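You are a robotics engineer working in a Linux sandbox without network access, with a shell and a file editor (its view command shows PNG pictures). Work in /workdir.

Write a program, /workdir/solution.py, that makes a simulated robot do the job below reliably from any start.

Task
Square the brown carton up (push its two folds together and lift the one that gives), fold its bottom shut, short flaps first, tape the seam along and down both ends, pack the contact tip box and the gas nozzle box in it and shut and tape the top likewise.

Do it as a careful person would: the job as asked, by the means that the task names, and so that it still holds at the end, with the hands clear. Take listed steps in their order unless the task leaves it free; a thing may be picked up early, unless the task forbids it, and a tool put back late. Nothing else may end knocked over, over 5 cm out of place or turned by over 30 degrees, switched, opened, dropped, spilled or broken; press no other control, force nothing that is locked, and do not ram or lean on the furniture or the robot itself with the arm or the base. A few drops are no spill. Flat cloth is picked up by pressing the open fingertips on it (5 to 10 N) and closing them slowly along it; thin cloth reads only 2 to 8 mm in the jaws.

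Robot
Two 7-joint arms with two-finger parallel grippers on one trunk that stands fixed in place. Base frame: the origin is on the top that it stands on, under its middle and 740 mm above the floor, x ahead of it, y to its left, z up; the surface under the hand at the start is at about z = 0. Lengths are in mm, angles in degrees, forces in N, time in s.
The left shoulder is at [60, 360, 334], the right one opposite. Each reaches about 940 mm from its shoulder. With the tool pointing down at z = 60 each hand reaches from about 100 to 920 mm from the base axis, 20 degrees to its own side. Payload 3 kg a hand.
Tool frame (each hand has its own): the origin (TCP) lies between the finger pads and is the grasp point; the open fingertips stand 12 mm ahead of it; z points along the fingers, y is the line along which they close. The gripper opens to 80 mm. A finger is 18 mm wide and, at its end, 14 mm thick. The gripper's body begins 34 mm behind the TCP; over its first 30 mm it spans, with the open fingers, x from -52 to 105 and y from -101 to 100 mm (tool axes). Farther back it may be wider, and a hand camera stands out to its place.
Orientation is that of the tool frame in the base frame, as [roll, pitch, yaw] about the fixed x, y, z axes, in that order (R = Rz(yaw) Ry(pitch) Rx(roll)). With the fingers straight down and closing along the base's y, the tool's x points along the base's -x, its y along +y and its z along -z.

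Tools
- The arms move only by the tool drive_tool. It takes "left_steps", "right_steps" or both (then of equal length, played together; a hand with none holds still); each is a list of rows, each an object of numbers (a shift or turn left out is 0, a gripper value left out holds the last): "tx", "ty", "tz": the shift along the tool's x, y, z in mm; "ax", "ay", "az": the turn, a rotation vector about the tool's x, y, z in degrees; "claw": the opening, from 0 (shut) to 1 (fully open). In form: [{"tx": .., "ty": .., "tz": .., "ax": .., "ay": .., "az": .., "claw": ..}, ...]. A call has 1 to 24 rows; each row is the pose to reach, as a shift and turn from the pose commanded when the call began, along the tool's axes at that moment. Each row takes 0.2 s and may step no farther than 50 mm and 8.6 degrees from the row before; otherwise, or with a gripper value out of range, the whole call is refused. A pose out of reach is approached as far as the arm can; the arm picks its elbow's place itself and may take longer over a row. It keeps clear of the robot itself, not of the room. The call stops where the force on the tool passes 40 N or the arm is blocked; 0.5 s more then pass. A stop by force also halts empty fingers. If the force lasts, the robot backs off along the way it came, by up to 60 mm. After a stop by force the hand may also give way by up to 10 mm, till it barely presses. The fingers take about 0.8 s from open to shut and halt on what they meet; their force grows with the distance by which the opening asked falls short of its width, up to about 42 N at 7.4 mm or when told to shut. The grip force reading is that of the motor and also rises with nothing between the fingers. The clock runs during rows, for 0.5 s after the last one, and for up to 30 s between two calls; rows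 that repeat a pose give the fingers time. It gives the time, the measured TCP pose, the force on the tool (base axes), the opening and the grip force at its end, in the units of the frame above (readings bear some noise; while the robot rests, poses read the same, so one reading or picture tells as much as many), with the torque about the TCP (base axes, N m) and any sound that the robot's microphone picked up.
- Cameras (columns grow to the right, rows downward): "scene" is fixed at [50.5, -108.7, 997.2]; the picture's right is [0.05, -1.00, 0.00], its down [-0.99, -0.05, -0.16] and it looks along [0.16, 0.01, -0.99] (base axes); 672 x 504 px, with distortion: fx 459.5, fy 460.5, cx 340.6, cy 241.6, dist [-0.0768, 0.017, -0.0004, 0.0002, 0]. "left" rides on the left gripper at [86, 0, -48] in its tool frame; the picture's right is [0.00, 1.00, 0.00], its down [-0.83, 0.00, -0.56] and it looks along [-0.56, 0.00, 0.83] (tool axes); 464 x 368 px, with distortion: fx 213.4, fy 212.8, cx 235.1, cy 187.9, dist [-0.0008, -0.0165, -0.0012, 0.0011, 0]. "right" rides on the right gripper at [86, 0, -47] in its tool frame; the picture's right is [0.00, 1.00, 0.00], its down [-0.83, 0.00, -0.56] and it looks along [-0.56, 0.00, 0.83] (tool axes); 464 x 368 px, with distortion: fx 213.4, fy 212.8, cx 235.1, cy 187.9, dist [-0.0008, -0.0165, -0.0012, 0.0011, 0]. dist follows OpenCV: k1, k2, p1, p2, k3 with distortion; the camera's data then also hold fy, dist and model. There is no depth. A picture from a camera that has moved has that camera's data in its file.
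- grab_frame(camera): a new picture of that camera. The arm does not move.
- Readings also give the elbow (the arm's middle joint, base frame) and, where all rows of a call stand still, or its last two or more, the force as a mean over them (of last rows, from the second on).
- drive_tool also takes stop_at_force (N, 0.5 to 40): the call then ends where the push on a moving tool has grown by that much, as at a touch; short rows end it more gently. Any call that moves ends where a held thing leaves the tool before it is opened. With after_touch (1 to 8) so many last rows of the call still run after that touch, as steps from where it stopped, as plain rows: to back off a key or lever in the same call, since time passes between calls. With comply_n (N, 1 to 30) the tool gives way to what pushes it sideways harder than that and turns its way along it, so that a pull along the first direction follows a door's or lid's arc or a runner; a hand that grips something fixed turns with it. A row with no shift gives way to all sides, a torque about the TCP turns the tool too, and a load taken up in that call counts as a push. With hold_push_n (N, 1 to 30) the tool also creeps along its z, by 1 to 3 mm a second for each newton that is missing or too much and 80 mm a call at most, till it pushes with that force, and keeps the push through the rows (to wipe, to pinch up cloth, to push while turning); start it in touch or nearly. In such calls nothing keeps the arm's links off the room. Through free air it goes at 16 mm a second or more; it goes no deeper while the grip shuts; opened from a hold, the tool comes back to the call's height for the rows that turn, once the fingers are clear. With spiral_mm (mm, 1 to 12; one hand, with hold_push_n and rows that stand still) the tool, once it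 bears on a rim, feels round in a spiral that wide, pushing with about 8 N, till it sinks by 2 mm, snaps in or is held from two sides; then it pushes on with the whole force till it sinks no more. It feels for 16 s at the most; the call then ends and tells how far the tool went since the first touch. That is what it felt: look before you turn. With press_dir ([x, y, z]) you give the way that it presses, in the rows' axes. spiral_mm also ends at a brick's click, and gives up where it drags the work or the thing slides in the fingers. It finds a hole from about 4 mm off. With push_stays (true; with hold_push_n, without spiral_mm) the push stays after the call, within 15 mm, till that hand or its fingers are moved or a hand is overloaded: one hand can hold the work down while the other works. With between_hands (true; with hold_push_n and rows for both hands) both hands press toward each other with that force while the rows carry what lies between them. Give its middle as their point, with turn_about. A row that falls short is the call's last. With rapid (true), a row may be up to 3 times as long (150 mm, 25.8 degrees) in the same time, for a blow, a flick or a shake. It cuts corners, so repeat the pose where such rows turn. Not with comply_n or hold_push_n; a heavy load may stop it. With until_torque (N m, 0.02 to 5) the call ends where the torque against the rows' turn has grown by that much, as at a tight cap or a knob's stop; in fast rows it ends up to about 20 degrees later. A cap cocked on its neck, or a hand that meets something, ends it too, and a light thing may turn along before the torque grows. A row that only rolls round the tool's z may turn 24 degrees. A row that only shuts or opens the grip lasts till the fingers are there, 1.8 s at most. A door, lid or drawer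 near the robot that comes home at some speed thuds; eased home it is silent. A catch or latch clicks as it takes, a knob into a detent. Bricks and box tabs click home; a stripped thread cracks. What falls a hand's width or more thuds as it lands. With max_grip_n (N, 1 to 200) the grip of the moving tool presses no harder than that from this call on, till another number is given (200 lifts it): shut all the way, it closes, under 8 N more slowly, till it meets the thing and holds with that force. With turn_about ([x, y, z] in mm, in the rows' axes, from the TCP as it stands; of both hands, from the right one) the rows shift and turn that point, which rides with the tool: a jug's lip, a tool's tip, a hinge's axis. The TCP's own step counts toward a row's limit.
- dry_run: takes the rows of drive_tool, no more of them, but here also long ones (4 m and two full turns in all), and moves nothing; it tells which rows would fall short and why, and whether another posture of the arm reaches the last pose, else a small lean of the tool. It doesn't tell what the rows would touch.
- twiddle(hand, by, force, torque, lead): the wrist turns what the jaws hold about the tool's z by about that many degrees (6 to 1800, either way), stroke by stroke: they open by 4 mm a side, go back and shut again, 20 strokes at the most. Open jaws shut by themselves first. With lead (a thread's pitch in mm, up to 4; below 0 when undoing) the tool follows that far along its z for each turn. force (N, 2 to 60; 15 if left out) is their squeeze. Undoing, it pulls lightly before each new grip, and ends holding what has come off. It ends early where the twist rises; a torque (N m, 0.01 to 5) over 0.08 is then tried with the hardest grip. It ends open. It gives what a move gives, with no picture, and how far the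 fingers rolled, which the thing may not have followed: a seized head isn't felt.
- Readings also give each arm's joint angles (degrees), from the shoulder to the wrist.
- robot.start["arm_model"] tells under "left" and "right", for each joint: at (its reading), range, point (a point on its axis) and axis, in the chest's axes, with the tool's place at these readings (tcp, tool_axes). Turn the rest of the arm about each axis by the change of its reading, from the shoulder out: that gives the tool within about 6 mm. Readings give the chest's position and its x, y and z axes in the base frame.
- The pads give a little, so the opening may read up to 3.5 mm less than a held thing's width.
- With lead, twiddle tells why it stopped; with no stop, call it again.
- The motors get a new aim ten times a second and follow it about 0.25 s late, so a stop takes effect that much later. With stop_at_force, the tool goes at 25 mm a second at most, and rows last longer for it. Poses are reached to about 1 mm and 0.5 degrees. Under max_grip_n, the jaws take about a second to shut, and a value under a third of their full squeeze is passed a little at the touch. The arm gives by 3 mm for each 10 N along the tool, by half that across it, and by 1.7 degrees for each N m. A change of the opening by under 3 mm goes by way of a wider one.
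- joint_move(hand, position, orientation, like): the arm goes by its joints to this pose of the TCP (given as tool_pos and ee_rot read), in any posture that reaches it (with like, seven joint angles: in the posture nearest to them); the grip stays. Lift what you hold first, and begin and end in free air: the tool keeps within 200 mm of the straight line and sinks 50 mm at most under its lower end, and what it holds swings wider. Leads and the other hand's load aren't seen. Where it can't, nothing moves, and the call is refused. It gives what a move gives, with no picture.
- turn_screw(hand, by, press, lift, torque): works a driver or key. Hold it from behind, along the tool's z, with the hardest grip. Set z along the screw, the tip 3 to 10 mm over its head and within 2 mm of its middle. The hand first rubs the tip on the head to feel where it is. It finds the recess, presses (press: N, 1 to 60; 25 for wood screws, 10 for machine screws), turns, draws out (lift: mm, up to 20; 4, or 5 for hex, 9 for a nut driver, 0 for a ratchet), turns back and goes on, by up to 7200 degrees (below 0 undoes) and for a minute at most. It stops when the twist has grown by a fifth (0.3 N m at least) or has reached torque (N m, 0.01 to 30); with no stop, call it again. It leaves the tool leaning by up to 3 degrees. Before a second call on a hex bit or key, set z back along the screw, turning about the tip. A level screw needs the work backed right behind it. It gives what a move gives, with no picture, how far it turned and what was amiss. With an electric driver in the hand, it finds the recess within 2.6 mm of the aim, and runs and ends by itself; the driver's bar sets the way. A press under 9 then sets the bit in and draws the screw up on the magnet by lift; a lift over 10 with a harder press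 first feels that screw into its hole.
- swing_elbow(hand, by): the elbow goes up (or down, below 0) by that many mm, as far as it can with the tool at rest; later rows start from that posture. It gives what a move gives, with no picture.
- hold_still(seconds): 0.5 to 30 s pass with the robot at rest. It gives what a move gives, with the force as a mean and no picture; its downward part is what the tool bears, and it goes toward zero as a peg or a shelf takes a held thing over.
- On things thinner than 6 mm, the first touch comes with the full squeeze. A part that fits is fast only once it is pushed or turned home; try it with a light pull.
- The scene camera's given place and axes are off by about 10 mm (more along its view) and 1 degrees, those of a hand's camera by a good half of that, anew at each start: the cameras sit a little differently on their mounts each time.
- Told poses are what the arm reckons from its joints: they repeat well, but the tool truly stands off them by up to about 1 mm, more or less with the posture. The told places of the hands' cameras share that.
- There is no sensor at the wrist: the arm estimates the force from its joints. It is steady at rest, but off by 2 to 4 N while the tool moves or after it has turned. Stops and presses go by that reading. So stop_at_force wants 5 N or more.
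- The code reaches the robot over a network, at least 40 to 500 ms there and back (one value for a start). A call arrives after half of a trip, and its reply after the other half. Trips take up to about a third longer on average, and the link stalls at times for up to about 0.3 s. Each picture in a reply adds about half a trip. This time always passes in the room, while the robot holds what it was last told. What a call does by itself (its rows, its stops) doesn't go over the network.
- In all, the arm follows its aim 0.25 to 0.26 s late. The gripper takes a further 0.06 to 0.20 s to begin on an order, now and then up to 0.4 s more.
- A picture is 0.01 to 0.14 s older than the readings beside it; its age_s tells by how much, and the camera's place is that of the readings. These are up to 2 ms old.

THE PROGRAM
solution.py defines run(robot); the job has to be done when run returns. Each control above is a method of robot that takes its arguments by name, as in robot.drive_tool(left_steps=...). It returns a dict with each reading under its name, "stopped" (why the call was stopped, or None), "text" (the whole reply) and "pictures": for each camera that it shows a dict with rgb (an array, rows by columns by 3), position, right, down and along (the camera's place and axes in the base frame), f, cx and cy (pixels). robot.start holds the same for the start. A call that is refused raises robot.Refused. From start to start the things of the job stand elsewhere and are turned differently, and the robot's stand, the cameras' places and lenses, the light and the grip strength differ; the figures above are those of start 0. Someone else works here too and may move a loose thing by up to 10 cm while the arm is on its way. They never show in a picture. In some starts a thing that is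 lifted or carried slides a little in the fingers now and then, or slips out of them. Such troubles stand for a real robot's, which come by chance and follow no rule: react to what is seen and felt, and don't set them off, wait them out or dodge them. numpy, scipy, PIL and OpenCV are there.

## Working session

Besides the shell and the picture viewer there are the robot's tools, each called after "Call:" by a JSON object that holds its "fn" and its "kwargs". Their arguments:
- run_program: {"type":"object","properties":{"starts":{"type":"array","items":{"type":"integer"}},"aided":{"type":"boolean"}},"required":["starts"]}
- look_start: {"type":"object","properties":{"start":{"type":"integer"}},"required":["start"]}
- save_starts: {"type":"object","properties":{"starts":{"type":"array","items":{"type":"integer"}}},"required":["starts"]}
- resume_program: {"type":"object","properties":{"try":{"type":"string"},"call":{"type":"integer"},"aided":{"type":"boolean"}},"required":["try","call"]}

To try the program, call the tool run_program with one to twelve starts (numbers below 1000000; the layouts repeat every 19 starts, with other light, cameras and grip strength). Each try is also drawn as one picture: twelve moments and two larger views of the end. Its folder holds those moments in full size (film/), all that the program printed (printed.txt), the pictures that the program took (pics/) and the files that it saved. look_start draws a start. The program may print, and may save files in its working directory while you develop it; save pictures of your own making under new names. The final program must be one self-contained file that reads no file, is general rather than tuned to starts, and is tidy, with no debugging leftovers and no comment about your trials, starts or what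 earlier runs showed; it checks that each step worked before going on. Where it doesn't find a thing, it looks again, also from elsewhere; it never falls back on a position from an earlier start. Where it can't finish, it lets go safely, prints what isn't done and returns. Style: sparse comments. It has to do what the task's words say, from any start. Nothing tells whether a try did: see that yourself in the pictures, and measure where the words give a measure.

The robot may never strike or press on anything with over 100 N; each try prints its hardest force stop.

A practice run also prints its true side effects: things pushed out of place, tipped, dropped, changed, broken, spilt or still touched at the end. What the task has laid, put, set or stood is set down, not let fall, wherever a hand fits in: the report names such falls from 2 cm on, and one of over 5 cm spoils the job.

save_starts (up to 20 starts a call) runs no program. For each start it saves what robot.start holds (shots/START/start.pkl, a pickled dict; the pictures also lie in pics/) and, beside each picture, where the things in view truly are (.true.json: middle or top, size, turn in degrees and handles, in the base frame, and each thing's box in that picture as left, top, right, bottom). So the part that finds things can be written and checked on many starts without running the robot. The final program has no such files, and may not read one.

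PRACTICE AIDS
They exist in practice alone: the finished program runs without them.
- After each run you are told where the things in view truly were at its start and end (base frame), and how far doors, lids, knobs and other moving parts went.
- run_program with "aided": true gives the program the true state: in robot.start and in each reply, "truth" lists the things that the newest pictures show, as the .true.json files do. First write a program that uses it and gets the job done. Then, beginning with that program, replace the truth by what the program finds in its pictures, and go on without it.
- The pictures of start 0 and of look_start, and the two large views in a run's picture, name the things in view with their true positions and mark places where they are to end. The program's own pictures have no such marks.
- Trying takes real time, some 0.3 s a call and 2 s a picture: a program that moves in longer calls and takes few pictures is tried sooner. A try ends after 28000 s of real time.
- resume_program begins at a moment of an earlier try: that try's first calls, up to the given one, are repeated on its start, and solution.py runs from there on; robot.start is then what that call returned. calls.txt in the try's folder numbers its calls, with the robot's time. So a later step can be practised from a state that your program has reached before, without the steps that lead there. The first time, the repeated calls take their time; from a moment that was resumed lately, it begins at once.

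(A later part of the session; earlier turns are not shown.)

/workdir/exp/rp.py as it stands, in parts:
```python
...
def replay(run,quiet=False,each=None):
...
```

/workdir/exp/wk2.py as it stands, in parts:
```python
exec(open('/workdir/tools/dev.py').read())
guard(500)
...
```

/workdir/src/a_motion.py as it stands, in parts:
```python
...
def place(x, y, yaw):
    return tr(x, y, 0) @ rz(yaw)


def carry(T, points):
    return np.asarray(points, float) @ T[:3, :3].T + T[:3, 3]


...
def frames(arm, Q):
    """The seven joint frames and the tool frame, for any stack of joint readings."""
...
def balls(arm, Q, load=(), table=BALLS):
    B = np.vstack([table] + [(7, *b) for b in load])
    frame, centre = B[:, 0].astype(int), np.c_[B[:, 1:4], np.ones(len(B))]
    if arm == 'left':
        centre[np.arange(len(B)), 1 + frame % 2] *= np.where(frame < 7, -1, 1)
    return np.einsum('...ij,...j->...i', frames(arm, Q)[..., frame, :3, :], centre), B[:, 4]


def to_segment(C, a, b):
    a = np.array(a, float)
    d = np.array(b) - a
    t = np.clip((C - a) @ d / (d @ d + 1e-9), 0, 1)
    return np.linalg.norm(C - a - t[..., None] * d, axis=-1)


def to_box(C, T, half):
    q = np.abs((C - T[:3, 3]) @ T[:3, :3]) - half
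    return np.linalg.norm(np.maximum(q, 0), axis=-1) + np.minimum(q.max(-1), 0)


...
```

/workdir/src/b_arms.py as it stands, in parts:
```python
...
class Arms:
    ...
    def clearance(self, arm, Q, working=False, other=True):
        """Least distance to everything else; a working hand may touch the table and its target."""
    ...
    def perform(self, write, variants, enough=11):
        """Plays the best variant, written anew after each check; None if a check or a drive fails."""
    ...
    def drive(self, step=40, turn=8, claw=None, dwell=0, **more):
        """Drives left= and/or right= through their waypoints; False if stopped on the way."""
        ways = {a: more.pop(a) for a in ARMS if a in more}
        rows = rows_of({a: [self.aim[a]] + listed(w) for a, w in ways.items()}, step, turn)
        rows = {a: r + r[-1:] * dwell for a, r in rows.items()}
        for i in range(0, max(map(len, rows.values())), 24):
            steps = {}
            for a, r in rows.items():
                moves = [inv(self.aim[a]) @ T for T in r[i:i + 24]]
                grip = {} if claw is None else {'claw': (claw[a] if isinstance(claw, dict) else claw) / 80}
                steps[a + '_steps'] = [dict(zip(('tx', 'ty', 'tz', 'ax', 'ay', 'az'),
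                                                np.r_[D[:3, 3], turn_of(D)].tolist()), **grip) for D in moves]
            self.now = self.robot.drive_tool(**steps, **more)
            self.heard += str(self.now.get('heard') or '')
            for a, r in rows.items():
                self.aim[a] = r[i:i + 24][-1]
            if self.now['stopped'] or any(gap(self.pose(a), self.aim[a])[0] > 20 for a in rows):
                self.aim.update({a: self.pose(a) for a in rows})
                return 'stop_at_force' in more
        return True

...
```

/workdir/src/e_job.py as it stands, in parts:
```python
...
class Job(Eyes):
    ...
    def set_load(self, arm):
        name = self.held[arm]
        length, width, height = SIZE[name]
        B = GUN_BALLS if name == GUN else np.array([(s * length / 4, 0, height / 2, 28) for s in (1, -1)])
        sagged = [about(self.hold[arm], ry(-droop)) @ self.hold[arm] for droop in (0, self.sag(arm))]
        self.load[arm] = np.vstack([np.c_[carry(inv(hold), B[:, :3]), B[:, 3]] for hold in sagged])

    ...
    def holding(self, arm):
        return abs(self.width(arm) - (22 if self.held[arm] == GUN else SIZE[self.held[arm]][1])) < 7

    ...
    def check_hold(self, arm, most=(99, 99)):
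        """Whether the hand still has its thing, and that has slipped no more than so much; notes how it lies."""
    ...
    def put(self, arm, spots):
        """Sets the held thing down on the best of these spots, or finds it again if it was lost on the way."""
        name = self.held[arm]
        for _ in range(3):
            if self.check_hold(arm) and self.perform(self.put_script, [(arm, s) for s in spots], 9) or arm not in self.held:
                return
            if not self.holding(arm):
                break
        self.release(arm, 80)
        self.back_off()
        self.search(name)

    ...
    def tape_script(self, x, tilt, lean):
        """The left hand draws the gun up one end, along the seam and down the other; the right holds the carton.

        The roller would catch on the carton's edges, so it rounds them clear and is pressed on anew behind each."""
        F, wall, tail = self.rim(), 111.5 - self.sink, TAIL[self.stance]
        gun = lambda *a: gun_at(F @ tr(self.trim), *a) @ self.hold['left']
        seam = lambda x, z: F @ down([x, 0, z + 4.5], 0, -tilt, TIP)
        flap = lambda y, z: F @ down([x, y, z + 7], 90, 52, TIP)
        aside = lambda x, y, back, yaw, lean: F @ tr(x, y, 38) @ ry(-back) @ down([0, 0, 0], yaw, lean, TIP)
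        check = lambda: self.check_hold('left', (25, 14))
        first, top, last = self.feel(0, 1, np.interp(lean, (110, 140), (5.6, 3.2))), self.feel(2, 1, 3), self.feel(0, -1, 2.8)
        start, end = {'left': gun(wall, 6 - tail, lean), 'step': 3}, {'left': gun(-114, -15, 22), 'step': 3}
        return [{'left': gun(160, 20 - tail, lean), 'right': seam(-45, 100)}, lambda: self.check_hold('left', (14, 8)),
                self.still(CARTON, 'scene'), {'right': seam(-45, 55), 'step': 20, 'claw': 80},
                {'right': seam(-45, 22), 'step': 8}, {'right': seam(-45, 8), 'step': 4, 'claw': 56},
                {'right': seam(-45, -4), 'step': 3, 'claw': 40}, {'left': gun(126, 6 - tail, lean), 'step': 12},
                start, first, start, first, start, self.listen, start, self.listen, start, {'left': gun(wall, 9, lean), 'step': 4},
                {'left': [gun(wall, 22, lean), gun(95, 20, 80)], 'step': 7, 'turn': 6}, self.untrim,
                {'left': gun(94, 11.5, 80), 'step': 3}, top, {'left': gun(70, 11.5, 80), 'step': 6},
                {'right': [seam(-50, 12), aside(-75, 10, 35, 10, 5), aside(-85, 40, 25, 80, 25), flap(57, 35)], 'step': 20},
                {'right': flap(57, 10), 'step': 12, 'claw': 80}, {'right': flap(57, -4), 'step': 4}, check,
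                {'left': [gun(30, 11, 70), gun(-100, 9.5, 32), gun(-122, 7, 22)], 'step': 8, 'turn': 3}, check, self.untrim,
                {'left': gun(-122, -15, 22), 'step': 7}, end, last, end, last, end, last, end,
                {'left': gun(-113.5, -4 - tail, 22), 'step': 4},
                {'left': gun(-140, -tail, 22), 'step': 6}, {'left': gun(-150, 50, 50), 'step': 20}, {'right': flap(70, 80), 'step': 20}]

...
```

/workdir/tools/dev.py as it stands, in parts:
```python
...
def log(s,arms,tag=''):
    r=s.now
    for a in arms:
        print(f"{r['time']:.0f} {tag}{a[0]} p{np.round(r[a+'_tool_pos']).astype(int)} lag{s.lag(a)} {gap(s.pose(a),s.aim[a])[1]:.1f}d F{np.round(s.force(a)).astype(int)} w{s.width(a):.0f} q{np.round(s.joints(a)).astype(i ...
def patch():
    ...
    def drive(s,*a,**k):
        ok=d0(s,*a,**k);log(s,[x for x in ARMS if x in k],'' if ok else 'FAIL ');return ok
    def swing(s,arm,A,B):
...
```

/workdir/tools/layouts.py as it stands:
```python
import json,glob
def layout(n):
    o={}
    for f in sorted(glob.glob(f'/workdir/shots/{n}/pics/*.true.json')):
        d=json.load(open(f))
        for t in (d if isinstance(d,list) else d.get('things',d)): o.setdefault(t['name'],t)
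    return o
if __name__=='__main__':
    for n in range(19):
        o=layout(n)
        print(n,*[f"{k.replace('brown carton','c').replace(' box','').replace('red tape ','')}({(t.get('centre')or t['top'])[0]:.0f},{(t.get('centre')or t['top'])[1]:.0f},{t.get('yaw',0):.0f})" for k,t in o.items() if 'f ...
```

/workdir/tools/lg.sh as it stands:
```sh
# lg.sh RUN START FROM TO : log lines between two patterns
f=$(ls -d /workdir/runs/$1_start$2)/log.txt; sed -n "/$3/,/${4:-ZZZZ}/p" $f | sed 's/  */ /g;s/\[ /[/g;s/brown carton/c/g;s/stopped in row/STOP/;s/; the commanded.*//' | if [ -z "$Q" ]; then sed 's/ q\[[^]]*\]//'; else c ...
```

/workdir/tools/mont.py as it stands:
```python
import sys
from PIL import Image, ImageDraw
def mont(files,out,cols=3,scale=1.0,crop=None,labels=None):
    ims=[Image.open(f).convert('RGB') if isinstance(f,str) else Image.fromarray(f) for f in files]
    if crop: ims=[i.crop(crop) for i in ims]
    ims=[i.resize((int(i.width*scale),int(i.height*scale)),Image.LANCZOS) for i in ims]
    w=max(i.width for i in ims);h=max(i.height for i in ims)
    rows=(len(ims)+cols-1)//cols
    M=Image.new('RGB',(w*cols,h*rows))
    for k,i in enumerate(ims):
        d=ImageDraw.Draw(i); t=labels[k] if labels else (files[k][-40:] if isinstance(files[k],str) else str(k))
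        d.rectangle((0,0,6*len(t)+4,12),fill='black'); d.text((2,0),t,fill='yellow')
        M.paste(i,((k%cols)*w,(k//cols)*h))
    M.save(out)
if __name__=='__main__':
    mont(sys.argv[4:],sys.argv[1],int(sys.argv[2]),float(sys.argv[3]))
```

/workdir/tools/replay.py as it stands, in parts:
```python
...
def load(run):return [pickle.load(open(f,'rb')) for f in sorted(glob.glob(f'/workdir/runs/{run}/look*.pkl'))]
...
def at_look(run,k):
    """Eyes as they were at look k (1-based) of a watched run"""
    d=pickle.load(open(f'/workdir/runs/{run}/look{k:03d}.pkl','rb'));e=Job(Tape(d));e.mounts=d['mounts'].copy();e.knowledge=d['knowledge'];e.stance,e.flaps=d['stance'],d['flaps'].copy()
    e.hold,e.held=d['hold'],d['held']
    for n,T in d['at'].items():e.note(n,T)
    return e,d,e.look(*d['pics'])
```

```bash
cd /workdir; python3 - <<'E'
s=open('src/e_job.py').read()
s=s.replace("return [{'left': gun(160, 20 - tail, lean), 'right': seam(-45, 100)}","return [{'left': gun(155, 20 - tail, 108), 'right': seam(-45, 100)}")
s=s.replace("{'left': gun(126, 6 - tail, lean), 'step': 12}","{'left': gun(124, 6 - tail, lean), 'step': 12, 'turn': 6}")
s=s.replace('''        for _ in range(3):
            self.trim, self.sink, self.heard = np.zeros(3), 0, ''
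            if self.check_hold('left') and self.perform(self.tape_script, [(x, tilt) for tilt in (27, 35) for x in (-10, 10)], 8):
                self.flaps[:] = 90
                return
            if self.trim.any() or not self.holding('left'):
                break
''','''        variants = [(x, tilt, lean) for lean in (135, 122, 110) for x, tilt in ((-10, 27), (10, 35))]
        for _ in range(3):
            self.trim, self.sink, self.heard = np.zeros(3), 0, ''
            if self.check_hold('left') and self.perform(self.tape_script, variants, 7):
                self.flaps[:] = 90
                return
            if self.aim['right'][2, 3] < RIM[self.stance] + 60 or not self.holding('left'):
                break
''')
open('src/e_job.py','w').write(s)
s=open('tools/dev.py').read()
s=s.replace("ok=d0(s,*a,**k);log(","h=len(s.heard);ok=d0(s,*a,**k);s.now={**s.now,'heard':s.heard[h:]};s.now.pop('heard') if not s.now['heard'] else 0;log(")
open('tools/dev.py','w').write(s)
E
sed -i "s/self.heard += str(self.now.get('heard') or '')/self.heard += f\"{self.now.get('heard') or ''}\"/" src/b_arms.py; sed -i "s/self.heard += f\"{self.now.get('heard') or ''}\"/self.heard += str(self.now.get('heard') or '')/" src/b_arms.py
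W=200 Q=1 bash tools/lg.sh 047 38 "tape the bottom" | grep -v "hold#" | head -50; tail -5 runs/047_start38/printed.txt; ls runs/047_start38 | grep -v look
```

```text
===== tape the bottom 436 20:51:54
 > slide_script ['right', 0, 0] 14 r[-13 41 89 119 -46 68 4] m48 c94 0.1s
446 r p[397 -49 340] lag[-0.1 -0.1 -0.1] 0.1d F[-1 1 -3] w80 q[-55 64 113 132 -50 80 -39] 
450 r p[285 144 229] lag[-0.5 -0.4 -0.3] 0.2d F[2 1 0] w80 q[-9 40 82 122 -46 62 4] 
452 r p[286 145 190] lag[-0. 0.8 2.4] 0.2d F[0 -2 7] w80 q[-6 42 77 122 -50 58 6] 
454 r p[286 145 178] lag[-0. 1.1 5.4] 0.4d F[-3 0 15] w78 q[-4 43 75 123 -52 57 7] 
455 r p[288 132 177] lag[-0.2 0.2 4.2] 0.3d F[-1 -4 12] w79 q[-7 41 76 125 -51 56 9] 
458 r p[288 132 274] lag[-0.1 0.2 -0.3] 0.3d F[-1 2 0] w80 q[-16 38 90 121 -42 66 5] 
459 r p[288 132 274] lag[-0.2 0.4 -0.4] 0.2d F[-2 2 -1] w80 q[-16 38 90 121 -42 66 5] 
462 l p[533 402 400] lag[0. 0.1 0.3] 0.2d F[-1 0 -1] w80 q[-5 -15 0 125 0 70 -5] 
 see#23 brown c bottom up slr 0.79 0.94 [288.6 130.4] 90.5 err [1.3 1. ] 0.4 [87. 87. 47. 46.] skew 0 89
 > pick_script ['red tape gun', 'left'] 11 l[-28 33 50 127 -59 60 -26] m45 c22 0.1s
479 l p[533 401 400] lag[0.2 -0.1 -0.1] 0.1d F[-1 1 -1] w55 q[-4 -15 -1 125 0 70 -5] 
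 see#24 red tap l 0.78 0.90 [520.7 302. ] 90.4 err [-0.3 -0. ] 0.4
484 l p[538 243 59] lag[-0.2 -0.3 0.2] 0.1d F[-1 2 -1] w55 q[-28 37 48 127 -64 59 -24] 
486 l p[538 257 30] lag[-0.2 -0.1 -0.2] 0.1d F[0 2 -2] w55 q[-27 40 44 126 -68 57 -22] 
489 l p[538 257 30] lag[-0.2 0. -0.1] 0.1d F[1 2 -2] w22 q[-27 40 44 126 -68 57 -22] 
490 l p[538 258 49] lag[-0.2 0.4 -0.7] 0.1d F[0 0 -6] w22 q[-30 37 47 127 -66 58 -24] 
492 l p[538 257 91] lag[-0.1 -0.1 -0.6] 0.2d F[0 1 -7] w22 q[-33 31 51 129 -60 59 -28] 
 > tape_script [-10, 27] 9 l[-96 83 99 136 -18 127 -128] m16 c30 r[-44 50 101 145 -62 37 10] m19 c15 1.4s
TROUBLE the left arm ran into something ['go', 'tape', 'lay_tape', 'perform', 'enter', 'reach', '<genexpr>', 'swing', 'swing']
510 l p[463 266 216] lag[-0.7 -0.6 -0.2] 0.1d F[0 2 -1] w80 q[-92 68 95 144 -46 64 -103] 
 see#26 red tap slr 0.68 0.89 [535.3 251.7] 98.9 err [1.3 0.7] -0.1
529 l p[533 402 400] lag[0.1 0.2 -0.3] 0.1d F[-1 0 -1] w80 q[-5 -15 0 125 0 70 -5] 
533 r p[534 -401 399] lag[0.4 -0. -0.5] 0.2d F[0 0 2] w80 q[-5 -15 0 125 0 70 -5] 
 see#27 brown c bottom up slr 0.79 0.94 [288.7 130.6] 90.5 err [1.5 1.1] 0.4 [87. 87. 47. 46.] skew 0 89
===== tape the bottom 536 20:53:51
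 > pick_script ['red tape gun', 'left'] 8 l[20 27 0 118 -14 50 -26] m52 c14 1.3s
546 l p[533 401 400] lag[-0.4 -0.1 0. ] 0.2d F[0 0 -2] w55 q[-4 -15 -1 125 0 70 -5] 
 see#28 red tap l 0.63 0.84 [533.4 250. ] 99.1 err [-0.6 -1. ] 0.1
550 l p[563 200 60] lag[0.2 0.2 -0. ] 0.2d F[-1 1 0] w55 q[20 29 0 120 -15 46 -25] 
553 l p[557 208 30] lag[-0.4 -0.2 0. ] 0.3d F[0 1 0] w55 q[20 32 0 120 -16 43 -24] 
555 l p[557 208 30] lag[-0.3 0. -0.3] 0.1d F[-1 1 0] w22 q[19 33 0 120 -16 43 -24] 
556 l p[558 208 50] lag[-0.1 0.1 -0.1] 0.2d F[-2 2 -6] w22 q[19 30 0 121 -16 45 -25] 
558 l p[557 208 92] lag[-0.3 -0.1 0.1] 0.3d F[0 0 -7] w22 q[19 24 1 122 -15 49 -26] 
 > tape_script [-10, 27] 13 l[-97 47 94 136 -10 122 -158] m31 c24 r[-56 27 113 149 -26 21 -14] m16 c26 1.3s
REFUSED joint_move left [-80. 43. 88. 109. -2. 137. -156.] it found no way there; nothing moved
 > tape_script [-10, 27] 15 l[-100 70 101 138 -18 121 -140] m25 c36 r[-56 27 113 149 -26 21 -14] m16 c26 0.8s
 see#33 brown c bottom up s 0.52 0.68 [288.4 130.4] 90.1 err [1.2 0.9] 0.1 [87. 87. 47. 46.] skew -0 89
584 r p[289 81 232] lag[0.2 0.6 -0.1] 0.2d F[-3 1 0] w80 q[-46 22 101 151 -23 13 -17] 
585 r p[289 81 201] lag[0.2 0.9 1.4] 0.2d F[-2 2 4] w80 q[-33 19 88 151 -21 7 -19] 
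587 r p[289 81 187] lag[0.3 0.5 2. ] 0.2d F[-1 1 10] w55 q[-27 19 81 152 -21 4 -20] 
588 r p[290 80 179] lag[1.3 0.3 5.4] 0.4d F[-1 -1 23] w40 q[-22 19 76 152 -21 2 -20] 
590 l p[288 347 286] lag[0.1 -0.2 0.1] 0.2d F[0 3 -6] w22 q[-96 72 99 140 -18 117 -136] 
592 l p[288 329 286] lag[-0.1 1.8 0.1] 1.3d F[0 6 -6] w22 q[-94 71 99 141 -17 115 -135] 
 trim [-0.5 0. 0. ]
593 l p[288 328 286] lag[0.1 1.2 0.4] 1.3d F[0 6 -5] w22 q[-94 71 99 141 -17 115 -134] 
 trim [-1.5 0. 0. ]
594 l p[289 327 286] lag[0.5 1.2 -0.2] 1.4d F[0 6 -5] w22 q[-94 71 99 141 -17 115 -134] 
595 l p[288 326 286] lag[0.2 1.6 0.2] 1.4d F[0 6 -5] w22 q[-94 71 99 141 -17 114 -134] 
TROUBLE the left arm ran into something
TROUBLE the arms cannot follow the planned move
calls.txt
film
film.png
log.txt
pics
printed.txt
solution.py
```

```bash
cd /workdir; W=190 Q=1 bash tools/lg.sh 047 46 "put the tape gun back" | head -70
```

```text
===== put the tape gun back 1080 21:08:06
 see#67 red tap slr 0.71 0.90 [519.1 282.2] 90.5 err [1.1 1.2] -0.5
 > pick_script ['red tape gun', 'right'] 13 r[77 54 -36 88 71 44 94] m21 c53 0.0s
 > pick_script ['red tape gun', 'right'] 13 r[89 67 -57 83 80 59 100] m16 c68 0.0s
 > pick_script ['red tape gun', 'right'] 12 r[8 76 66 76 -67 61 -194] m14 c85 0.0s
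 > pick_script ['red tape gun', 'right'] 11 r[13 82 73 67 -75 75 -194] m12 c75 0.0s
 > pick_script ['red tape gun', 'right'] 13 r[25 76 58 54 -59 79 -188] m18 c47 0.0s
 > pick_script ['red tape gun', 'right'] 14 r[54 60 -3 60 -1 64 -38] m34 c48 0.0s
 > pick_script ['red tape gun', 'right'] 13 r[53 68 3 45 -14 78 -44] m29 c27 0.0s
 > pick_script ['red tape gun', 'right'] 13 r[53 68 3 45 -14 78 -44] m29 c27 0.0s
1093 r p[533 -401 400] lag[-0.4 0.2 0.1] 0.2d F[0 -1 0] w55 q[-5 -15 0 125 0 70 -5] 
 see#68 red tap r 0.71 0.77 [519. 281.2] 90.8 err [1. 0.2] -0.2
1102 r p[536 228 61] lag[0. 0.2 0.1] 0.2d F[-1 3 0] w55 q[52 68 3 49 -14 74 -44] 
1104 r p[538 220 30] lag[0.2 0.3 0.4] 0.2d F[-1 2 1] w55 q[52 70 3 51 -15 70 -44] 
1107 r p[537 220 30] lag[0.1 0.1 0.2] 0.2d F[-1 2 2] w22 q[52 70 3 51 -15 70 -44] 
1108 r p[537 219 50] lag[-0.6 -0.1 0.3] 0.3d F[0 1 -5] w22 q[52 67 3 52 -15 71 -43] 
1110 r p[537 219 92] lag[-0.3 -0.8 0.3] 0.2d F[-2 4 -6] w22 q[52 62 3 55 -15 73 -44] 
 hold#69 0.78 [1.5 0. -14.7] 14 true [-2. 0.8 -17.1] 15
 > put_script ['right'] 6 r[-32 11 -60 157 -155 -19 46] m9 c11 0.6s
TROUBLE the right arm ran into something ['go', 'return_gun', 'shift', 'put', 'perform', 'enter', 'reach', '<genexpr>', 'swing', 'swing', 'swing', 'swing']
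1125 r p[363 -666 255] lag[1.1 0.4 0.4] 0.4d F[0 -1 -5] w23 q[-13 -25 -38 159 -64 22 1] 
 hold#70 0.31 LOST true [-22.6 3.6 -45.9] 45
 > put_script ['right'] 14 r[48 54 4 72 -5 56 -38] m39 c47 0.0s
 hold#71 0.61 [-0.6 0. -26.4] 17 true [-3.9 -0.2 -24.6] 17
1136 r p[538 211 53] lag[0.1 -1. -0.1] 0.5d F[-2 2 -5] w22 q[38 52 13 86 1 31 -47] 
1138 r p[538 211 36] lag[0.3 -0.3 1.2] 1.2d F[0 0 0] w22 q[37 54 14 86 2 28 -48] 
1140 r p[538 211 35] lag[0.2 -0.2 0.2] 0.2d F[0 0 0] w46 q[38 55 13 86 1 29 -47] 
1142 r p[537 194 95] lag[-0.3 -0.8 -0.1] 0.2d F[1 -1 -1] w46 q[35 46 15 92 2 32 -48] 
1147 l p[533 402 400] lag[-0.3 0.1 -0.2] 0.1d F[3 1 -2] w80 q[-4 -15 -1 125 0 70 -5] 
1151 r p[533 -401 399] lag[-0.4 0.4 -0.6] 0.1d F[1 -6 1] w80 q[-4 -15 -1 125 0 70 -5] 
 see#72 brown c upright slr 0.87 0.97 [268.4 120.6] 87.7 err [0.9 1.6] 0.1 [90. 90. 90. 90.] skew -1 90
===== put the tape gun back 1154 21:09:55
 see#73 red tap slr 0.72 0.90 [519.6 278.9] 90.9 err [0.6 0.9] -0.1
 > pick_script ['red tape gun', 'right'] 13 r[74 52 -33 89 68 42 94] m21 c50 0.0s
 > pick_script ['red tape gun', 'right'] 13 r[86 63 -52 83 74 55 100] m16 c64 0.0s
 > pick_script ['red tape gun', 'right'] 12 r[7 77 68 76 -69 62 -194] m14 c82 0.0s
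 > pick_script ['red tape gun', 'right'] 10 r[12 84 76 67 -78 76 -194] m10 c76 0.0s
 > pick_script ['red tape gun', 'right'] 13 r[24 76 59 55 -60 79 -188] m19 c48 0.0s
 > pick_script ['red tape gun', 'right'] 14 r[53 59 -1 61 -2 64 -38] m34 c49 0.0s
 > pick_script ['red tape gun', 'right'] 13 r[57 74 -11 34 1 84 -38] m25 c26 0.0s
 > pick_script ['red tape gun', 'right'] 13 r[57 74 -11 34 1 84 -38] m25 c26 0.0s
1166 r p[533 -401 400] lag[-0.2 0.4 -0.3] 0.3d F[1 -5 1] w55 q[-4 -15 0 125 0 70 -5] 
 see#74 red tap r 0.65 0.81 [519.3 278.1] 91.0 err [0.3 0.1] -0.0
1176 r p[538 224 62] lag[-0. -0.7 0.8] 0.2d F[2 0 3] w55 q[57 71 -8 43 -2 78 -37] 
1178 r p[538 217 30] lag[-0.2 0.3 0.4] 0.1d F[0 0 2] w55 q[56 72 -8 46 -2 74 -37] 
1180 r p[537 216 30] lag[-0.4 -0.1 0.1] 0.2d F[0 -1 2] w22 q[56 72 -8 46 -2 74 -37] 
1181 r p[538 216 50] lag[-0.2 -0.2 0. ] 0.5d F[2 -2 -4] w22 q[57 70 -8 47 -2 75 -37] 
1182 r p[538 215 92] lag[0.2 -1. 0.1] 0.3d F[1 -2 -4] w22 q[56 64 -8 51 -2 76 -38] 
 hold#75 0.67 [1.8 0. -17.2] 16 true [-3.2 0.8 -19.3] 18
 > put_script ['right'] 7 r[-41 8 -47 158 -157 -18 52] m7 c14 0.4s
REFUSED joint_move right [-22. 8. -40. 159. -156. -25. 64.] it found no way there; nothing moved
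 hold#76 0.45 LOST true [-7.6 -1. -21.8] 18
1201 r p[103 -577 49] lag[1.1 0.8 2.3] 0.1d F[2 -5 1] w22 q[-68 14 -25 160 -139 -11 28] 
1203 r p[103 -577 31] lag[0. 0. 0.] 0.0d F[-1 2 7] w22 q[-84 17 -12 160 -134 -6 21] STOP 5 (right hand): the force on the tool changed by as much as was asked; the comma
1206 r p[103 -578 30] lag[-0.1 -0.2 -1. ] 0.2d F[0 2 -1] w46 q[-84 17 -11 160 -134 -6 21] 
1207 r p[100 -578 90] lag[-1.1 -0.2 -1.1] 0.3d F[0 2 -2] w46 q[-38 9 -52 158 -153 -18 46] 
 see#77 red tap slr 0.59 0.75 [158. -539.8] 19.0 err [1. 1.2] -0.0
The carton is squared, packed, and taped at the bottom and the top.
cpu 103 MB 249
```

```bash
cd /workdir; grep -n "" runs/047_start38/calls.txt | awk '$0 ~ / (49[0-9]|50[0-9]|51[0-2])\.[0-9]/' | cut -c1-260 | head; grep "hold#2[5]\|edge" runs/047_start38/log.txt; python3 - <<'E'
import pickle,json,glob,numpy as np
from PIL import Image
ims=[]
for k,c in ((23,'scene'),(26,'scene')):
    d=pickle.load(open(f'/workdir/runs/047_start38/look{k:03d}.pkl','rb'));ims.append(d['pics'][c]['rgb']);print(d['truth'].get('leaflet'))
Image.fromarray(np.hstack(ims)).save('/workdir/v/a.png')
E
```

```text
263:263 490.1 s drive_tool
264:264 491.5 s drive_tool
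265:265 491.9 s grab_frame
266:266 495.3 s joint_move
267:267 498.0 s joint_move
268:268 500.8 s joint_move
269:269 502.5 s joint_move
270:270 504.0 s joint_move
271:271 507.4 s joint_move
272:272 509.6 s drive_tool
   edge 740.0 [-350. -724.  740.  856.] {'wall fittings -724.0': array([-550., -724.]), 'leaflet': array([ 544., -144.])} [  1.5  -5.  -10.3   0.6   0.4   0.2   3.1  -0.7  -5.9  -0.5   0.2  -0.2   5.   -2.9   3.5  -0.3  -0.2  -0.2]
   hold#25 0.87 [0. 0. 0.] 0 true [-0.8 -0.6 -0.5] 1
{'name': 'leaflet', 'centre': [563.0, -169.0, 128.0], 'size': [420.0, 188.0, 257.0], 'yaw': -88.0, 'tilt': 0, 'foot_top_z': [0.0, 257.0]}
None
```

View /workdir/v/a.png

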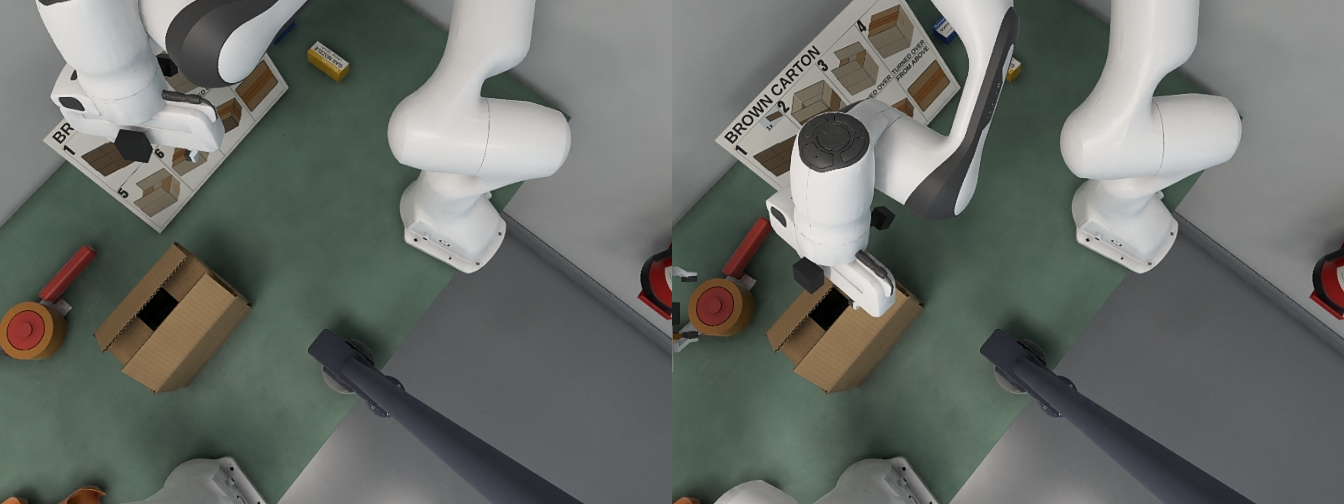

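```bash
cd /workdir; cat tools/replay.py; sed -n 125,233p src/a_motion.py
```

```text
exec(open('/workdir/tools/dev.py').read())
from mont import mont
class Tape:
    """plays saved looks"""
    def __init__(s,d):s.d=d;s.start=d['now']
    def grab_frame(s,camera):return {'pictures':s.d['pics']}
def load(run):return [pickle.load(open(f,'rb')) for f in sorted(glob.glob(f'/workdir/runs/{run}/look*.pkl'))]
def use(e,d):e.robot.d=d;e.now=d['now']
def draw(v,parts,T,s=1,col=(255,0,255)):
    im=cv2.resize(np.asarray(v.picture['rgb'],'u1'),None,fx=s,fy=s,interpolation=cv2.INTER_CUBIC) if not isinstance(s,tuple) else s[0]
    if isinstance(s,tuple):s=s[1]
    P=contour(v,parts,T)
    if len(P):
        for u in v.project(carry(T,P[:,:3]))[0]:cv2.circle(im,tuple(((u+.5)*s-.5).round().astype(int).tolist()),1 if s>1 else 0,col,-1)
    return im
def err(A,B,per=360):return '%5.1f %5.1f %5.1f'%(*(A[:2,3]-B[:2,3]),wrap(heading(A)-heading(B),per))
def calibrated(run,truth=True):
    """Eyes with mounts from the pads and from the true places"""
    D=load(run);e=Eyes(Tape(D[0]))
    for cam in ARMS:
        V=[]
        for d in D:
            if cam in d['pics'] and d['now'][cam+'_grip_width']>78.5 and len(d['pics'])==3 and len(V)<5:use(e,d);V+=e.look(cam)
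        e.sight_pads(cam,V)
    for d in D:
        if d['what']==CARTON and len(d['pics'])==3 and (d['stance']=='flat' or truth and d['stance'] in RIM):
            use(e,d);e.stance,e.flaps=d['stance'],d['flaps'].copy();f=e.flaps.copy();p=true_pose(d['truth'],CARTON,e);e.flaps=f
            if p is None:continue
            x,share,count,change,K=fit(e.look(*CAMERAS),e.shape(CARTON),lambda x:p@place(*x[:3])@shear(1,x[3]),(.7,.7,.5,2) if truth else (40,40,20,.01),e.knowledge)
            if share>.6:e.mounts+=change.reshape(-1,6);e.knowledge=K
    return D,e
def at_look(run,k):
    """Eyes as they were at look k (1-based) of a watched run"""
    d=pickle.load(open(f'/workdir/runs/{run}/look{k:03d}.pkl','rb'));e=Job(Tape(d));e.mounts=d['mounts'].copy();e.knowledge=d['knowledge'];e.stance,e.flaps=d['stance'],d['flaps'].copy()
    e.hold,e.held=d['hold'],d['held']
    for n,T in d['at'].items():e.note(n,T)
    return e,d,e.look(*d['pics'])
    return np.array([m, 1, m, -1, m, -1, m])


def frames(arm, Q):
    """The seven joint frames and the tool frame, for any stack of joint readings."""
    q = np.radians(Q) * senses(arm) + [0, 0, 0, 0, 0, np.pi, 0]
    T, out = tr(60, 360 * SIDE[arm], 0), []
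    for i, (a, d, sa) in enumerate(LINKS):
        c, s, ca = np.cos(q[..., i]), np.sin(q[..., i]), 1 - abs(sa)
        A = np.zeros(q.shape[:-1] + (4, 4))
        A[..., 0, 0], A[..., 0, 1], A[..., 0, 3] = c, -s, a
        A[..., 1, 0], A[..., 1, 1], A[..., 1, 2], A[..., 1, 3] = s * ca, c * ca, -sa, -d * sa
        A[..., 2, 0], A[..., 2, 1], A[..., 2, 2], A[..., 2, 3] = s * sa, c * sa, ca, d * ca
        A[..., 3, 3] = 1
        T = T @ A
        out.append(T)
    return np.stack(out + [T @ FLANGE], -3)


def postures(arm, T, step=6):
    """All joint solutions for a tool pose, sampled over the last joint."""
    m = -SIDE[arm]
    t = np.radians(np.arange(LOW[6] + 3, HIGH[6], step) * m)
    z7 = T[:3, 2]
    x6 = np.outer(np.sin(t), T[:3, 1]) - np.outer(np.cos(t), T[:3, 0])
    D = shoulder(arm) - (T[:3, 3] - 207 * z7 - 88 * x6)
    upper, fore = np.hypot(316, 82.5), np.hypot(384, 82.5)
    out = []
    with np.errstate(invalid='ignore', divide='ignore'):
        inner = np.arccos((upper ** 2 + fore ** 2 - (D * D).sum(1)) / (2 * upper * fore))
        q4 = np.pi + np.arctan2(82.5, 316) + np.arctan2(82.5, 384) - inner
        c4, s4 = np.cos(q4)[:, None], np.sin(q4)[:, None]
        u, w = 82.5 - 82.5 * c4 + 316 * s4, 384 + 316 * c4 + 82.5 * s4
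        dx, dy = (D * x6).sum(1), -D @ z7
        for wrist in (1, -1):
            q6 = np.arctan2(dx, dy) + wrist * np.arccos(-w[:, 0] / np.hypot(dx, dy))
            c6, s6 = np.cos(q6)[:, None], np.sin(q6)[:, None]
            z5, x5 = s6 * x6 - c6 * z7, c6 * x6 + s6 * z7
            x4 = (D + w * z5) / u
            q5 = np.arctan2(-(x4 * np.cross(z5, x5)).sum(1), (x4 * x5).sum(1))
            z3, x3 = c4 * z5 - s4 * x4, c4 * x4 + s4 * z5
            for lean in (1, -1):
                q1 = np.arctan2(lean * z3[:, 1], lean * z3[:, 0])
                q2 = lean * np.arccos(np.clip(z3[:, 2], -1, 1))
                z2 = np.stack([-np.sin(q1), np.cos(q1), 0 * q1], 1)
                q3 = np.arctan2((x3 * z2).sum(1), (x3 * np.cross(z2, z3)).sum(1))
                j6 = (1.5 * np.pi - q6) % (2 * np.pi) - np.pi / 2
                out.append(np.degrees(np.stack([q1 * m, q2, q3 * m, q4, q5 * m, j6, t * m], 1)))
    Q = np.concatenate(out)
    return Q[((Q >= LOW) & (Q <= HIGH)).all(1)]


def track(arm, Q, path):
    """How the joints follow a tool path from each posture in Q: (postures, rows, 7)."""
    Q, out = np.array(Q, float, ndmin=2), []
    for T in path:
        for _ in range(2):
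            F = frames(arm, Q)
            axes = F[:, :7, :3, 2] * senses(arm)[:, None]
            Jt = np.concatenate([np.cross(axes, F[:, 7:, :3, 3] - F[:, :7, :3, 3]) / 1000, axes], -1)
            miss = Rotation.from_matrix(T[:3, :3] @ np.swapaxes(F[:, 7, :3, :3], 1, 2)).as_rotvec()
            e = np.c_[(T[:3, 3] - F[:, 7, :3, 3]) / 1000, miss]
            step = Jt @ np.linalg.solve(np.swapaxes(Jt, 1, 2) @ Jt + 1e-5 * np.eye(6), e[..., None])
            Q = Q + np.degrees(step[..., 0])
        out.append(Q)
    return np.stack(out, 1)


def leeway(Q):
    return np.minimum(Q - LOW, HIGH - Q).min(-1)


# Spheres on the links: frame, centre, radius. From WRIST on they ride with the tool; from HAND on they are the gripper.
BALLS = np.array(
    [(2, 0, 0, -230, 62), (2, 0, 0, -160, 62), (2, 0, 0, -90, 62), (2, 30, 20, -30, 62), (3, 0, 0, -40, 60),
     (3, 0, 0, 40, 60), (3, -60, 60, 10, 60), (4, 0, 0, -280, 60), (4, 0, 10, -220, 58), (4, 0, 55, -165, 40),
     (4, 0, 80, -110, 36), (4, 0, 90, -55, 38), (4, 0, 75, 0, 52), (5, 0, 0, 0, 52), (5, 45, 0, 5, 50),
     (6, 0, 0, -36, 48), (6, 0, 0, 10, 50), (6, 0, 0, 60, 46), (7, 0, 0, -112, 42), (7, -58, 0, -124, 30)]
    + [(7, 0, y, -62, 31) for y in (-72, -36, 0, 36, 72)]
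    + [(7, -38, 0, -62, 21), (7, 90, 0, -58, 20), (7, 55, 0, -84, 14), (7, 0, 47, -6, 18), (7, 0, -47, -6, 18)], float)
FORE, WRIST, HAND = 7, 15, 18
STUMP = np.array([(0, 0, 0, -284, 90), (0, 0, 0, -224, 82), (0, 0, 0, -150, 70), (0, 0, -32, -80, 64), (0, 0, -72, 0, 62),
                  (1, 0, 0, 72, 62), (1, 0, -80, 32, 62)], float)


def balls(arm, Q, load=(), table=BALLS):
    B = np.vstack([table] + [(7, *b) for b in load])
    frame, centre = B[:, 0].astype(int), np.c_[B[:, 1:4], np.ones(len(B))]
    if arm == 'left':
        centre[np.arange(len(B)), 1 + frame % 2] *= np.where(frame < 7, -1, 1)
    return np.einsum('...ij,...j->...i', frames(arm, Q)[..., frame, :3, :], centre), B[:, 4]


def to_segment(C, a, b):
    a = np.array(a, float)
    d = np.array(b) - a
    t = np.clip((C - a) @ d / (d @ d + 1e-9), 0, 1)
    return np.linalg.norm(C - a - t[..., None] * d, axis=-1)


def to_box(C, T, half):
    q = np.abs((C - T[:3, 3]) @ T[:3, :3]) - half
    return np.linalg.norm(np.maximum(q, 0), axis=-1) + np.minimum(q.max(-1), 0)


def apart(C, R, D, S):
    """Least distance between two sets of spheres."""
    d2 = (C * C).sum(-1)[..., :, None] + (D * D).sum(-1)[..., None, :] - 2 * C @ np.swapaxes(D, -1, -2)
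    return (np.sqrt(np.maximum(d2, 0)) - R[:, None] - S).min((-1, -2))
```

```bash
cd /workdir; cat > exp/c38.py <<'E'
exec(open('/workdir/tools/replay.py').read())
e,d,V=at_look('047_start38',25)
e.things.pop(GUN);e.set_load('left');e.bounds=np.array([[-350,-724],[740,856.]])
L=place(544,-144,2);e.room['leaflet']=(L@tr(0,0,128)@ry(36),np.array([8,215,160]))
q=np.array([-92,68,95,144,-46,64,-103.]);qr=[-44,50,101,145,-62,37,10]
e.now={**e.now,'right_joint angles':qr}
T=frames('left',q)[7];G=T@inv(e.hold['left']);print('gun',carry(G,[ROLLER,(38,10,29),(-150,-18,29)]).round(),e.at[CARTON][:3,3])
print('clear',e.clearance('left',q),e.clearance('left',q,other=False))
C,R=balls('left',q,e.load['left']);print(np.c_[C,R].round()[[3,4,5,6,7,12,13,17,26]])
print([ (n,round(float((to_box(C,*b[0])-R).min()))) for n,b in e.things.items()],[round(float((to_segment(C,a,b)-r-R).min())) for a,b,r in POSTS])
g=np.array([-96,83,99,136,-18,127,-128.])
for s in np.linspace(0,1,8):print(s.round(2),e.clearance('left',q+(g-q)*s).round(),end='; ')
d2=pickle.load(open('/workdir/runs/047_start38/look026.pkl','rb'));print({k:v for k,v in d2['now'].items() if k in('stopped','text','heard')})
E
python3 exp/c38.py; head -c 1500 runs/047_start38/printed.txt
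```

```text
gun [[599. 293.  85.]
 [498. 310. 146.]
 [397. 238. 290.]] [288.6 130.4   0. ]
clear 49.602052006721834 49.602052006721834
[[ 79. 618. 462.  62.]
 [129. 638. 496.  60.]
 [135. 668. 422.  60.]
 [217. 645. 452.  60.]
 [261. 620. 456.  60.]
 [386. 362. 417.  52.]
 [432. 411. 384.  52.]
 [489. 330. 344.  46.]
 [543. 337. 230.  20.]]
[('brown carton', 55), ('contact tip box', 696), ('gas nozzle box', 706)] [433, 419, 363, 193, 619]
0.0 50.0; 0.14 37.0; 0.29 30.0; 0.43 32.0; 0.57 39.0; 0.71 16.0; 0.86 19.0; 1.0 28.0; {'stopped': None, 'text': "time: 509.6\nleft_tool_pos: [463.4, 265.7, 215.7]\nleft_ee_rot: [164.2, 23.3, 32.6]\nleft_ft_force: [-0.3, 2.5, -1.2]\nleft_mean force: [-0.35, 2.48, -1.25]\nleft_ft_torque: [-0.22, 0.0, 0.17]\nleft_grip_width: 80.0\nleft_grasp_force: 0.0\nleft_joint angles: [-91.9, 68.3, 95.1, 144.0, -45.9, 63.9, -102.8]\nleft_elbow: [132.0, 654.0, 457.1]\nright_tool_pos: [289.2, 80.4, 277.0]\nright_ee_rot: [-179.9, 27.0, -89.4]\nright_ft_force: [-2.3, -0.8, 1.9]\nright_mean force: [-2.04, -0.34, 1.47]\nright_ft_torque: [-0.1, -0.22, -0.15]\nright_grip_width: 79.8\nright_grasp_force: 0.1\nright_joint angles: [-44.1, 48.8, 101.5, 144.9, -60.7, 36.4, 9.3]\nright_elbow: [279.1, -460.2, 554.9]\nleft joints allow a turn about the tool's z of: [120.0, -270.0]\nchest position: [0.1, 0.1, 334.1]\nchest axes: [[1.0, 0.0, 0.0], [0.0, 1.0, 0.0], [0.0, 0.0, 1.0]]"}
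TROUBLE the left arm ran into something
TROUBLE the arms cannot follow the planned move
```

View /workdir/runs/047_start38/film.png

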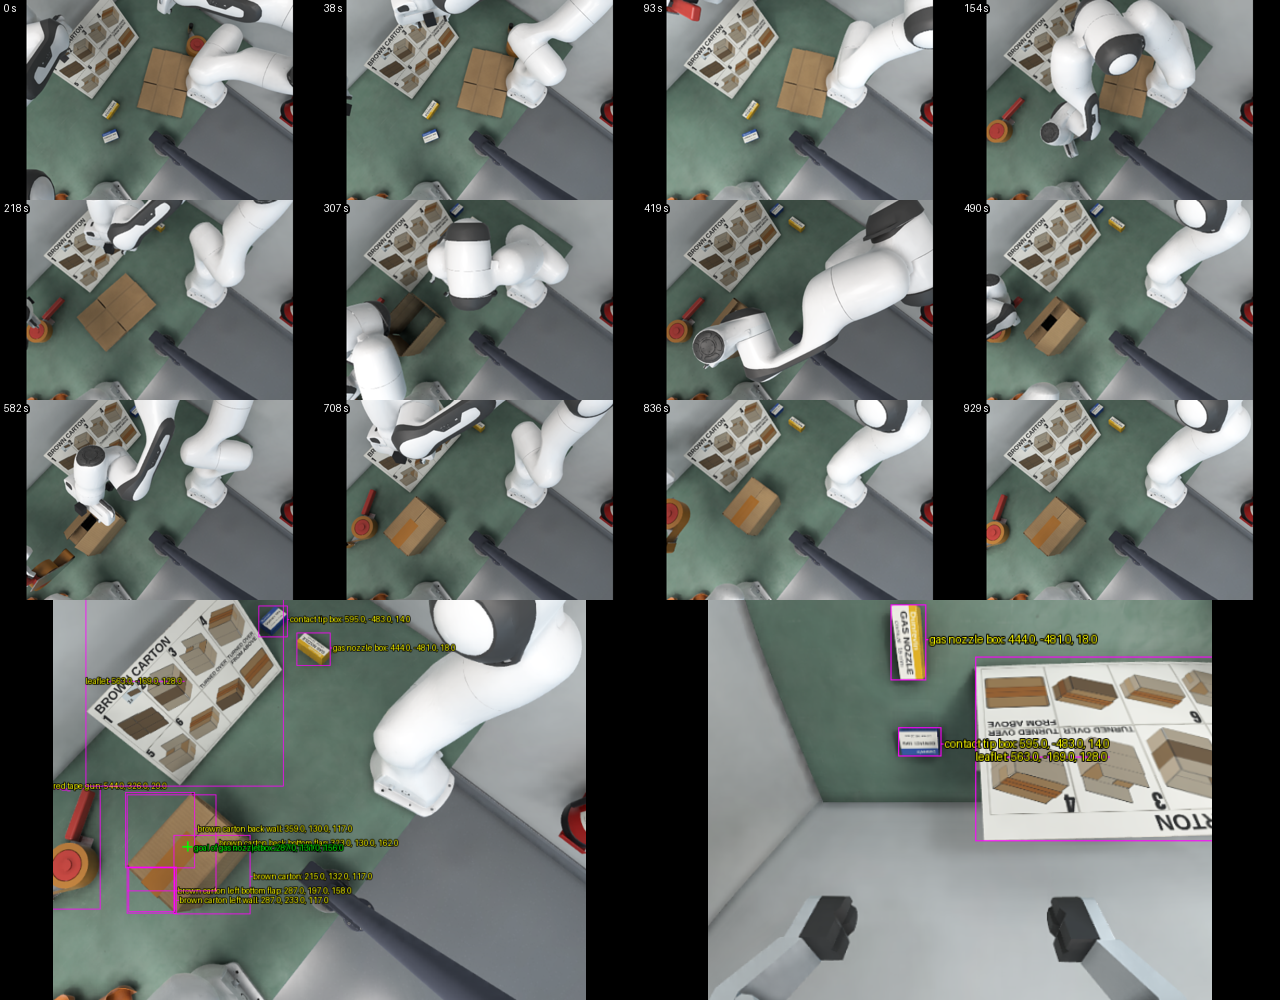

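```bash
cd /workdir; tail -32 runs/047_start38/log.txt | sed 's/  */ /g;s/\[ /[/g' | cut -c1-170; cat > exp/mv.py <<'E'
import sys,glob,pickle
for run in sys.argv[1:]:
  for r in sorted(glob.glob(f'/workdir/runs/{run}*')):
    last={};o=[]
    for f in sorted(glob.glob(r+'/look*.pkl')):
        d=pickle.load(open(f,'rb'))
        for n,t in d['truth'].items():
            if n.startswith('brown') or 'centre' not in t or n in('red tape gun','contact tip box','gas nozzle box'):continue
            c=t['centre']
            if n in last and max(abs(a-b) for a,b in zip(c,last[n][0]))>3:o.append(f"{n} {last[n][0]}@{last[n][1]:.0f}->{c}@{d['now']['time']:.0f}")
            last[n]=(c,d['now']['time'])
    print(r[-11:],*o)
E
python3 exp/mv.py 045 046 047
```

```text
 TAPE bottom up [64 -68]
 > slide_script ['right', 0, 0] 14 r[43 -14 15 143 5 51 -38] m26 c102 0.1s
860 r p[398 -59 340] lag[-0.4 0. -0.3] 0.2d F[-1 2 0] w80 q[63 -19 -24 137 3 59 -81] 
863 r p[288 18 229] lag[0.2 0.6 0. ] 0.1d F[1 0 0] w80 q[43 -10 16 146 4 43 -37] 
865 r p[288 18 188] lag[0.1 0.1 -0.5] 0.1d F[-1 0 0] w80 q[42 -4 17 148 2 36 -36] 
867 r p[289 18 176] lag[0.5 0.3 3.1] 0.1d F[-2 0 10] w80 q[42 -3 17 148 1 34 -35] 
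871 r p[288 132 176] lag[0.3 -0.5 3.2] 0.0d F[0 -2 4] w80 q[46 12 19 128 -6 40 -21] 
873 r p[288 132 274] lag[-0.1 -0.2 -0.2] 0.1d F[0 2 0] w80 q[45 3 20 124 -1 53 -24] 
874 r p[288 132 274] lag[0. -0.1 -0.4] 0.1d F[0 2 0] w80 q[45 3 20 124 -1 53 -24] 
878 l p[533 401 400] lag[0.1 -0.1 0.1] 0.2d F[0 -1 0] w80 q[-5 -15 0 125 0 70 -5] 
 see#49 brown c bottom up slr 0.84 0.96 [288.7 132.2] 90.0 err [1.7 1.2] 0.3 [90. 90. 90. 90.] skew 0 90
 > pick_script ['red tape gun', 'left'] 14 l[9 29 9 116 -27 57 -27] m54 c33 0.0s
890 l p[533 401 400] lag[-0.4 -0.2 -0.2] 0.2d F[0 0 0] w55 q[-5 -15 0 125 0 70 -5] 
 see#50 red tap l 0.68 0.91 [533.3 297.4] 116.1 err [-0.7 0.4] 0.1
894 l p[575 252 59] lag[0.2 -0.4 -0.4] 0.2d F[0 0 0] w55 q[8 31 9 117 -29 53 -26] 
897 l p[568 264 29] lag[-0.2 -0.2 -0.8] 0.2d F[1 0 0] w55 q[8 34 8 118 -31 50 -24] 
899 l p[568 265 30] lag[-0.2 -0. -0.5] 0.1d F[1 1 0] w22 q[7 34 8 118 -31 50 -25] 
901 l p[569 265 50] lag[-0. 0.4 -0.1] 0.5d F[0 1 -6] w22 q[7 31 8 119 -30 51 -26] 
903 l p[569 265 92] lag[0.1 -0. -0.3] 0.3d F[0 0 -4] w22 q[7 26 9 120 -28 55 -28] 
 hold#51 0.81 [-4.8 0. -25.7] 14 true [-4.2 -0.9 -27.8] 14
 > tape_script [-10, 35] -54 l[-92 -63 74 138 25 121 112] m-157 c15 r[-57 27 112 153 -20 9 -20] m13 c25 11.1s
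TROUBLE the arms cannot follow the planned move ['go', 'tape', 'lay_tape', 'perform']
Stopped: the arms cannot follow the planned move. Not done: tape the bottom, stand it upright, pack the boxes, fold the top, tape the top, put the tape gun back.
916 l p[574 255 195] lag[1. 0.3 0.7] 0.4d F[-1 0 -5] w22 q[6 16 11 117 -23 67 -33] 
 hold#52 0.80 [-0.2 -0. -2.2] 3 true [0.5 0.3 -4.4] 3
 > put_script ['left'] 7 l[10 32 7 109 -34 75 -26] m60 c12 1.3s
 hold#53 0.85 [0. -0. 0.] 0 true [0.7 -0. -2.1] -0
921 l p[580 292 64] lag[1. -0.1 0.4] 0.2d F[-2 1 -3] w22 q[11 37 6 108 -35 71 -24] 
922 l p[580 292 47] lag[1.1 -0.2 2.9] 0.2d F[1 1 4] w22 q[11 39 6 107 -35 70 -24] 
925 l p[580 291 47] lag[1.2 -0.6 3.1] 0.1d F[1 0 0] w46 q[11 39 6 107 -35 70 -24] 
926 l p[598 254 92] lag[0.3 -0.2 0.6] 0.2d F[1 2 -3] w46 q[13 38 8 101 -33 78 -25] 
cpu 66 MB 249
045_start38
045_start39
045_start40
045_start42
045_start44
045_start45
045_start46
045_start51
046_start39
046_start40
046_start45
046_start46
046_start51
047_start38 leaflet [545.0, -143.0, 128.0]@97->[563.0, -169.0, 128.0]@117
047_start44 blanket weight [251.0, 693.0, 23.0]@625->[106.0, 693.0, 23.0]@983
047_start45
047_start46 leaflet [555.0, -158.0, 128.0]@1110->[569.0, -221.0, 128.0]@1134
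047_start55
047_start58
```

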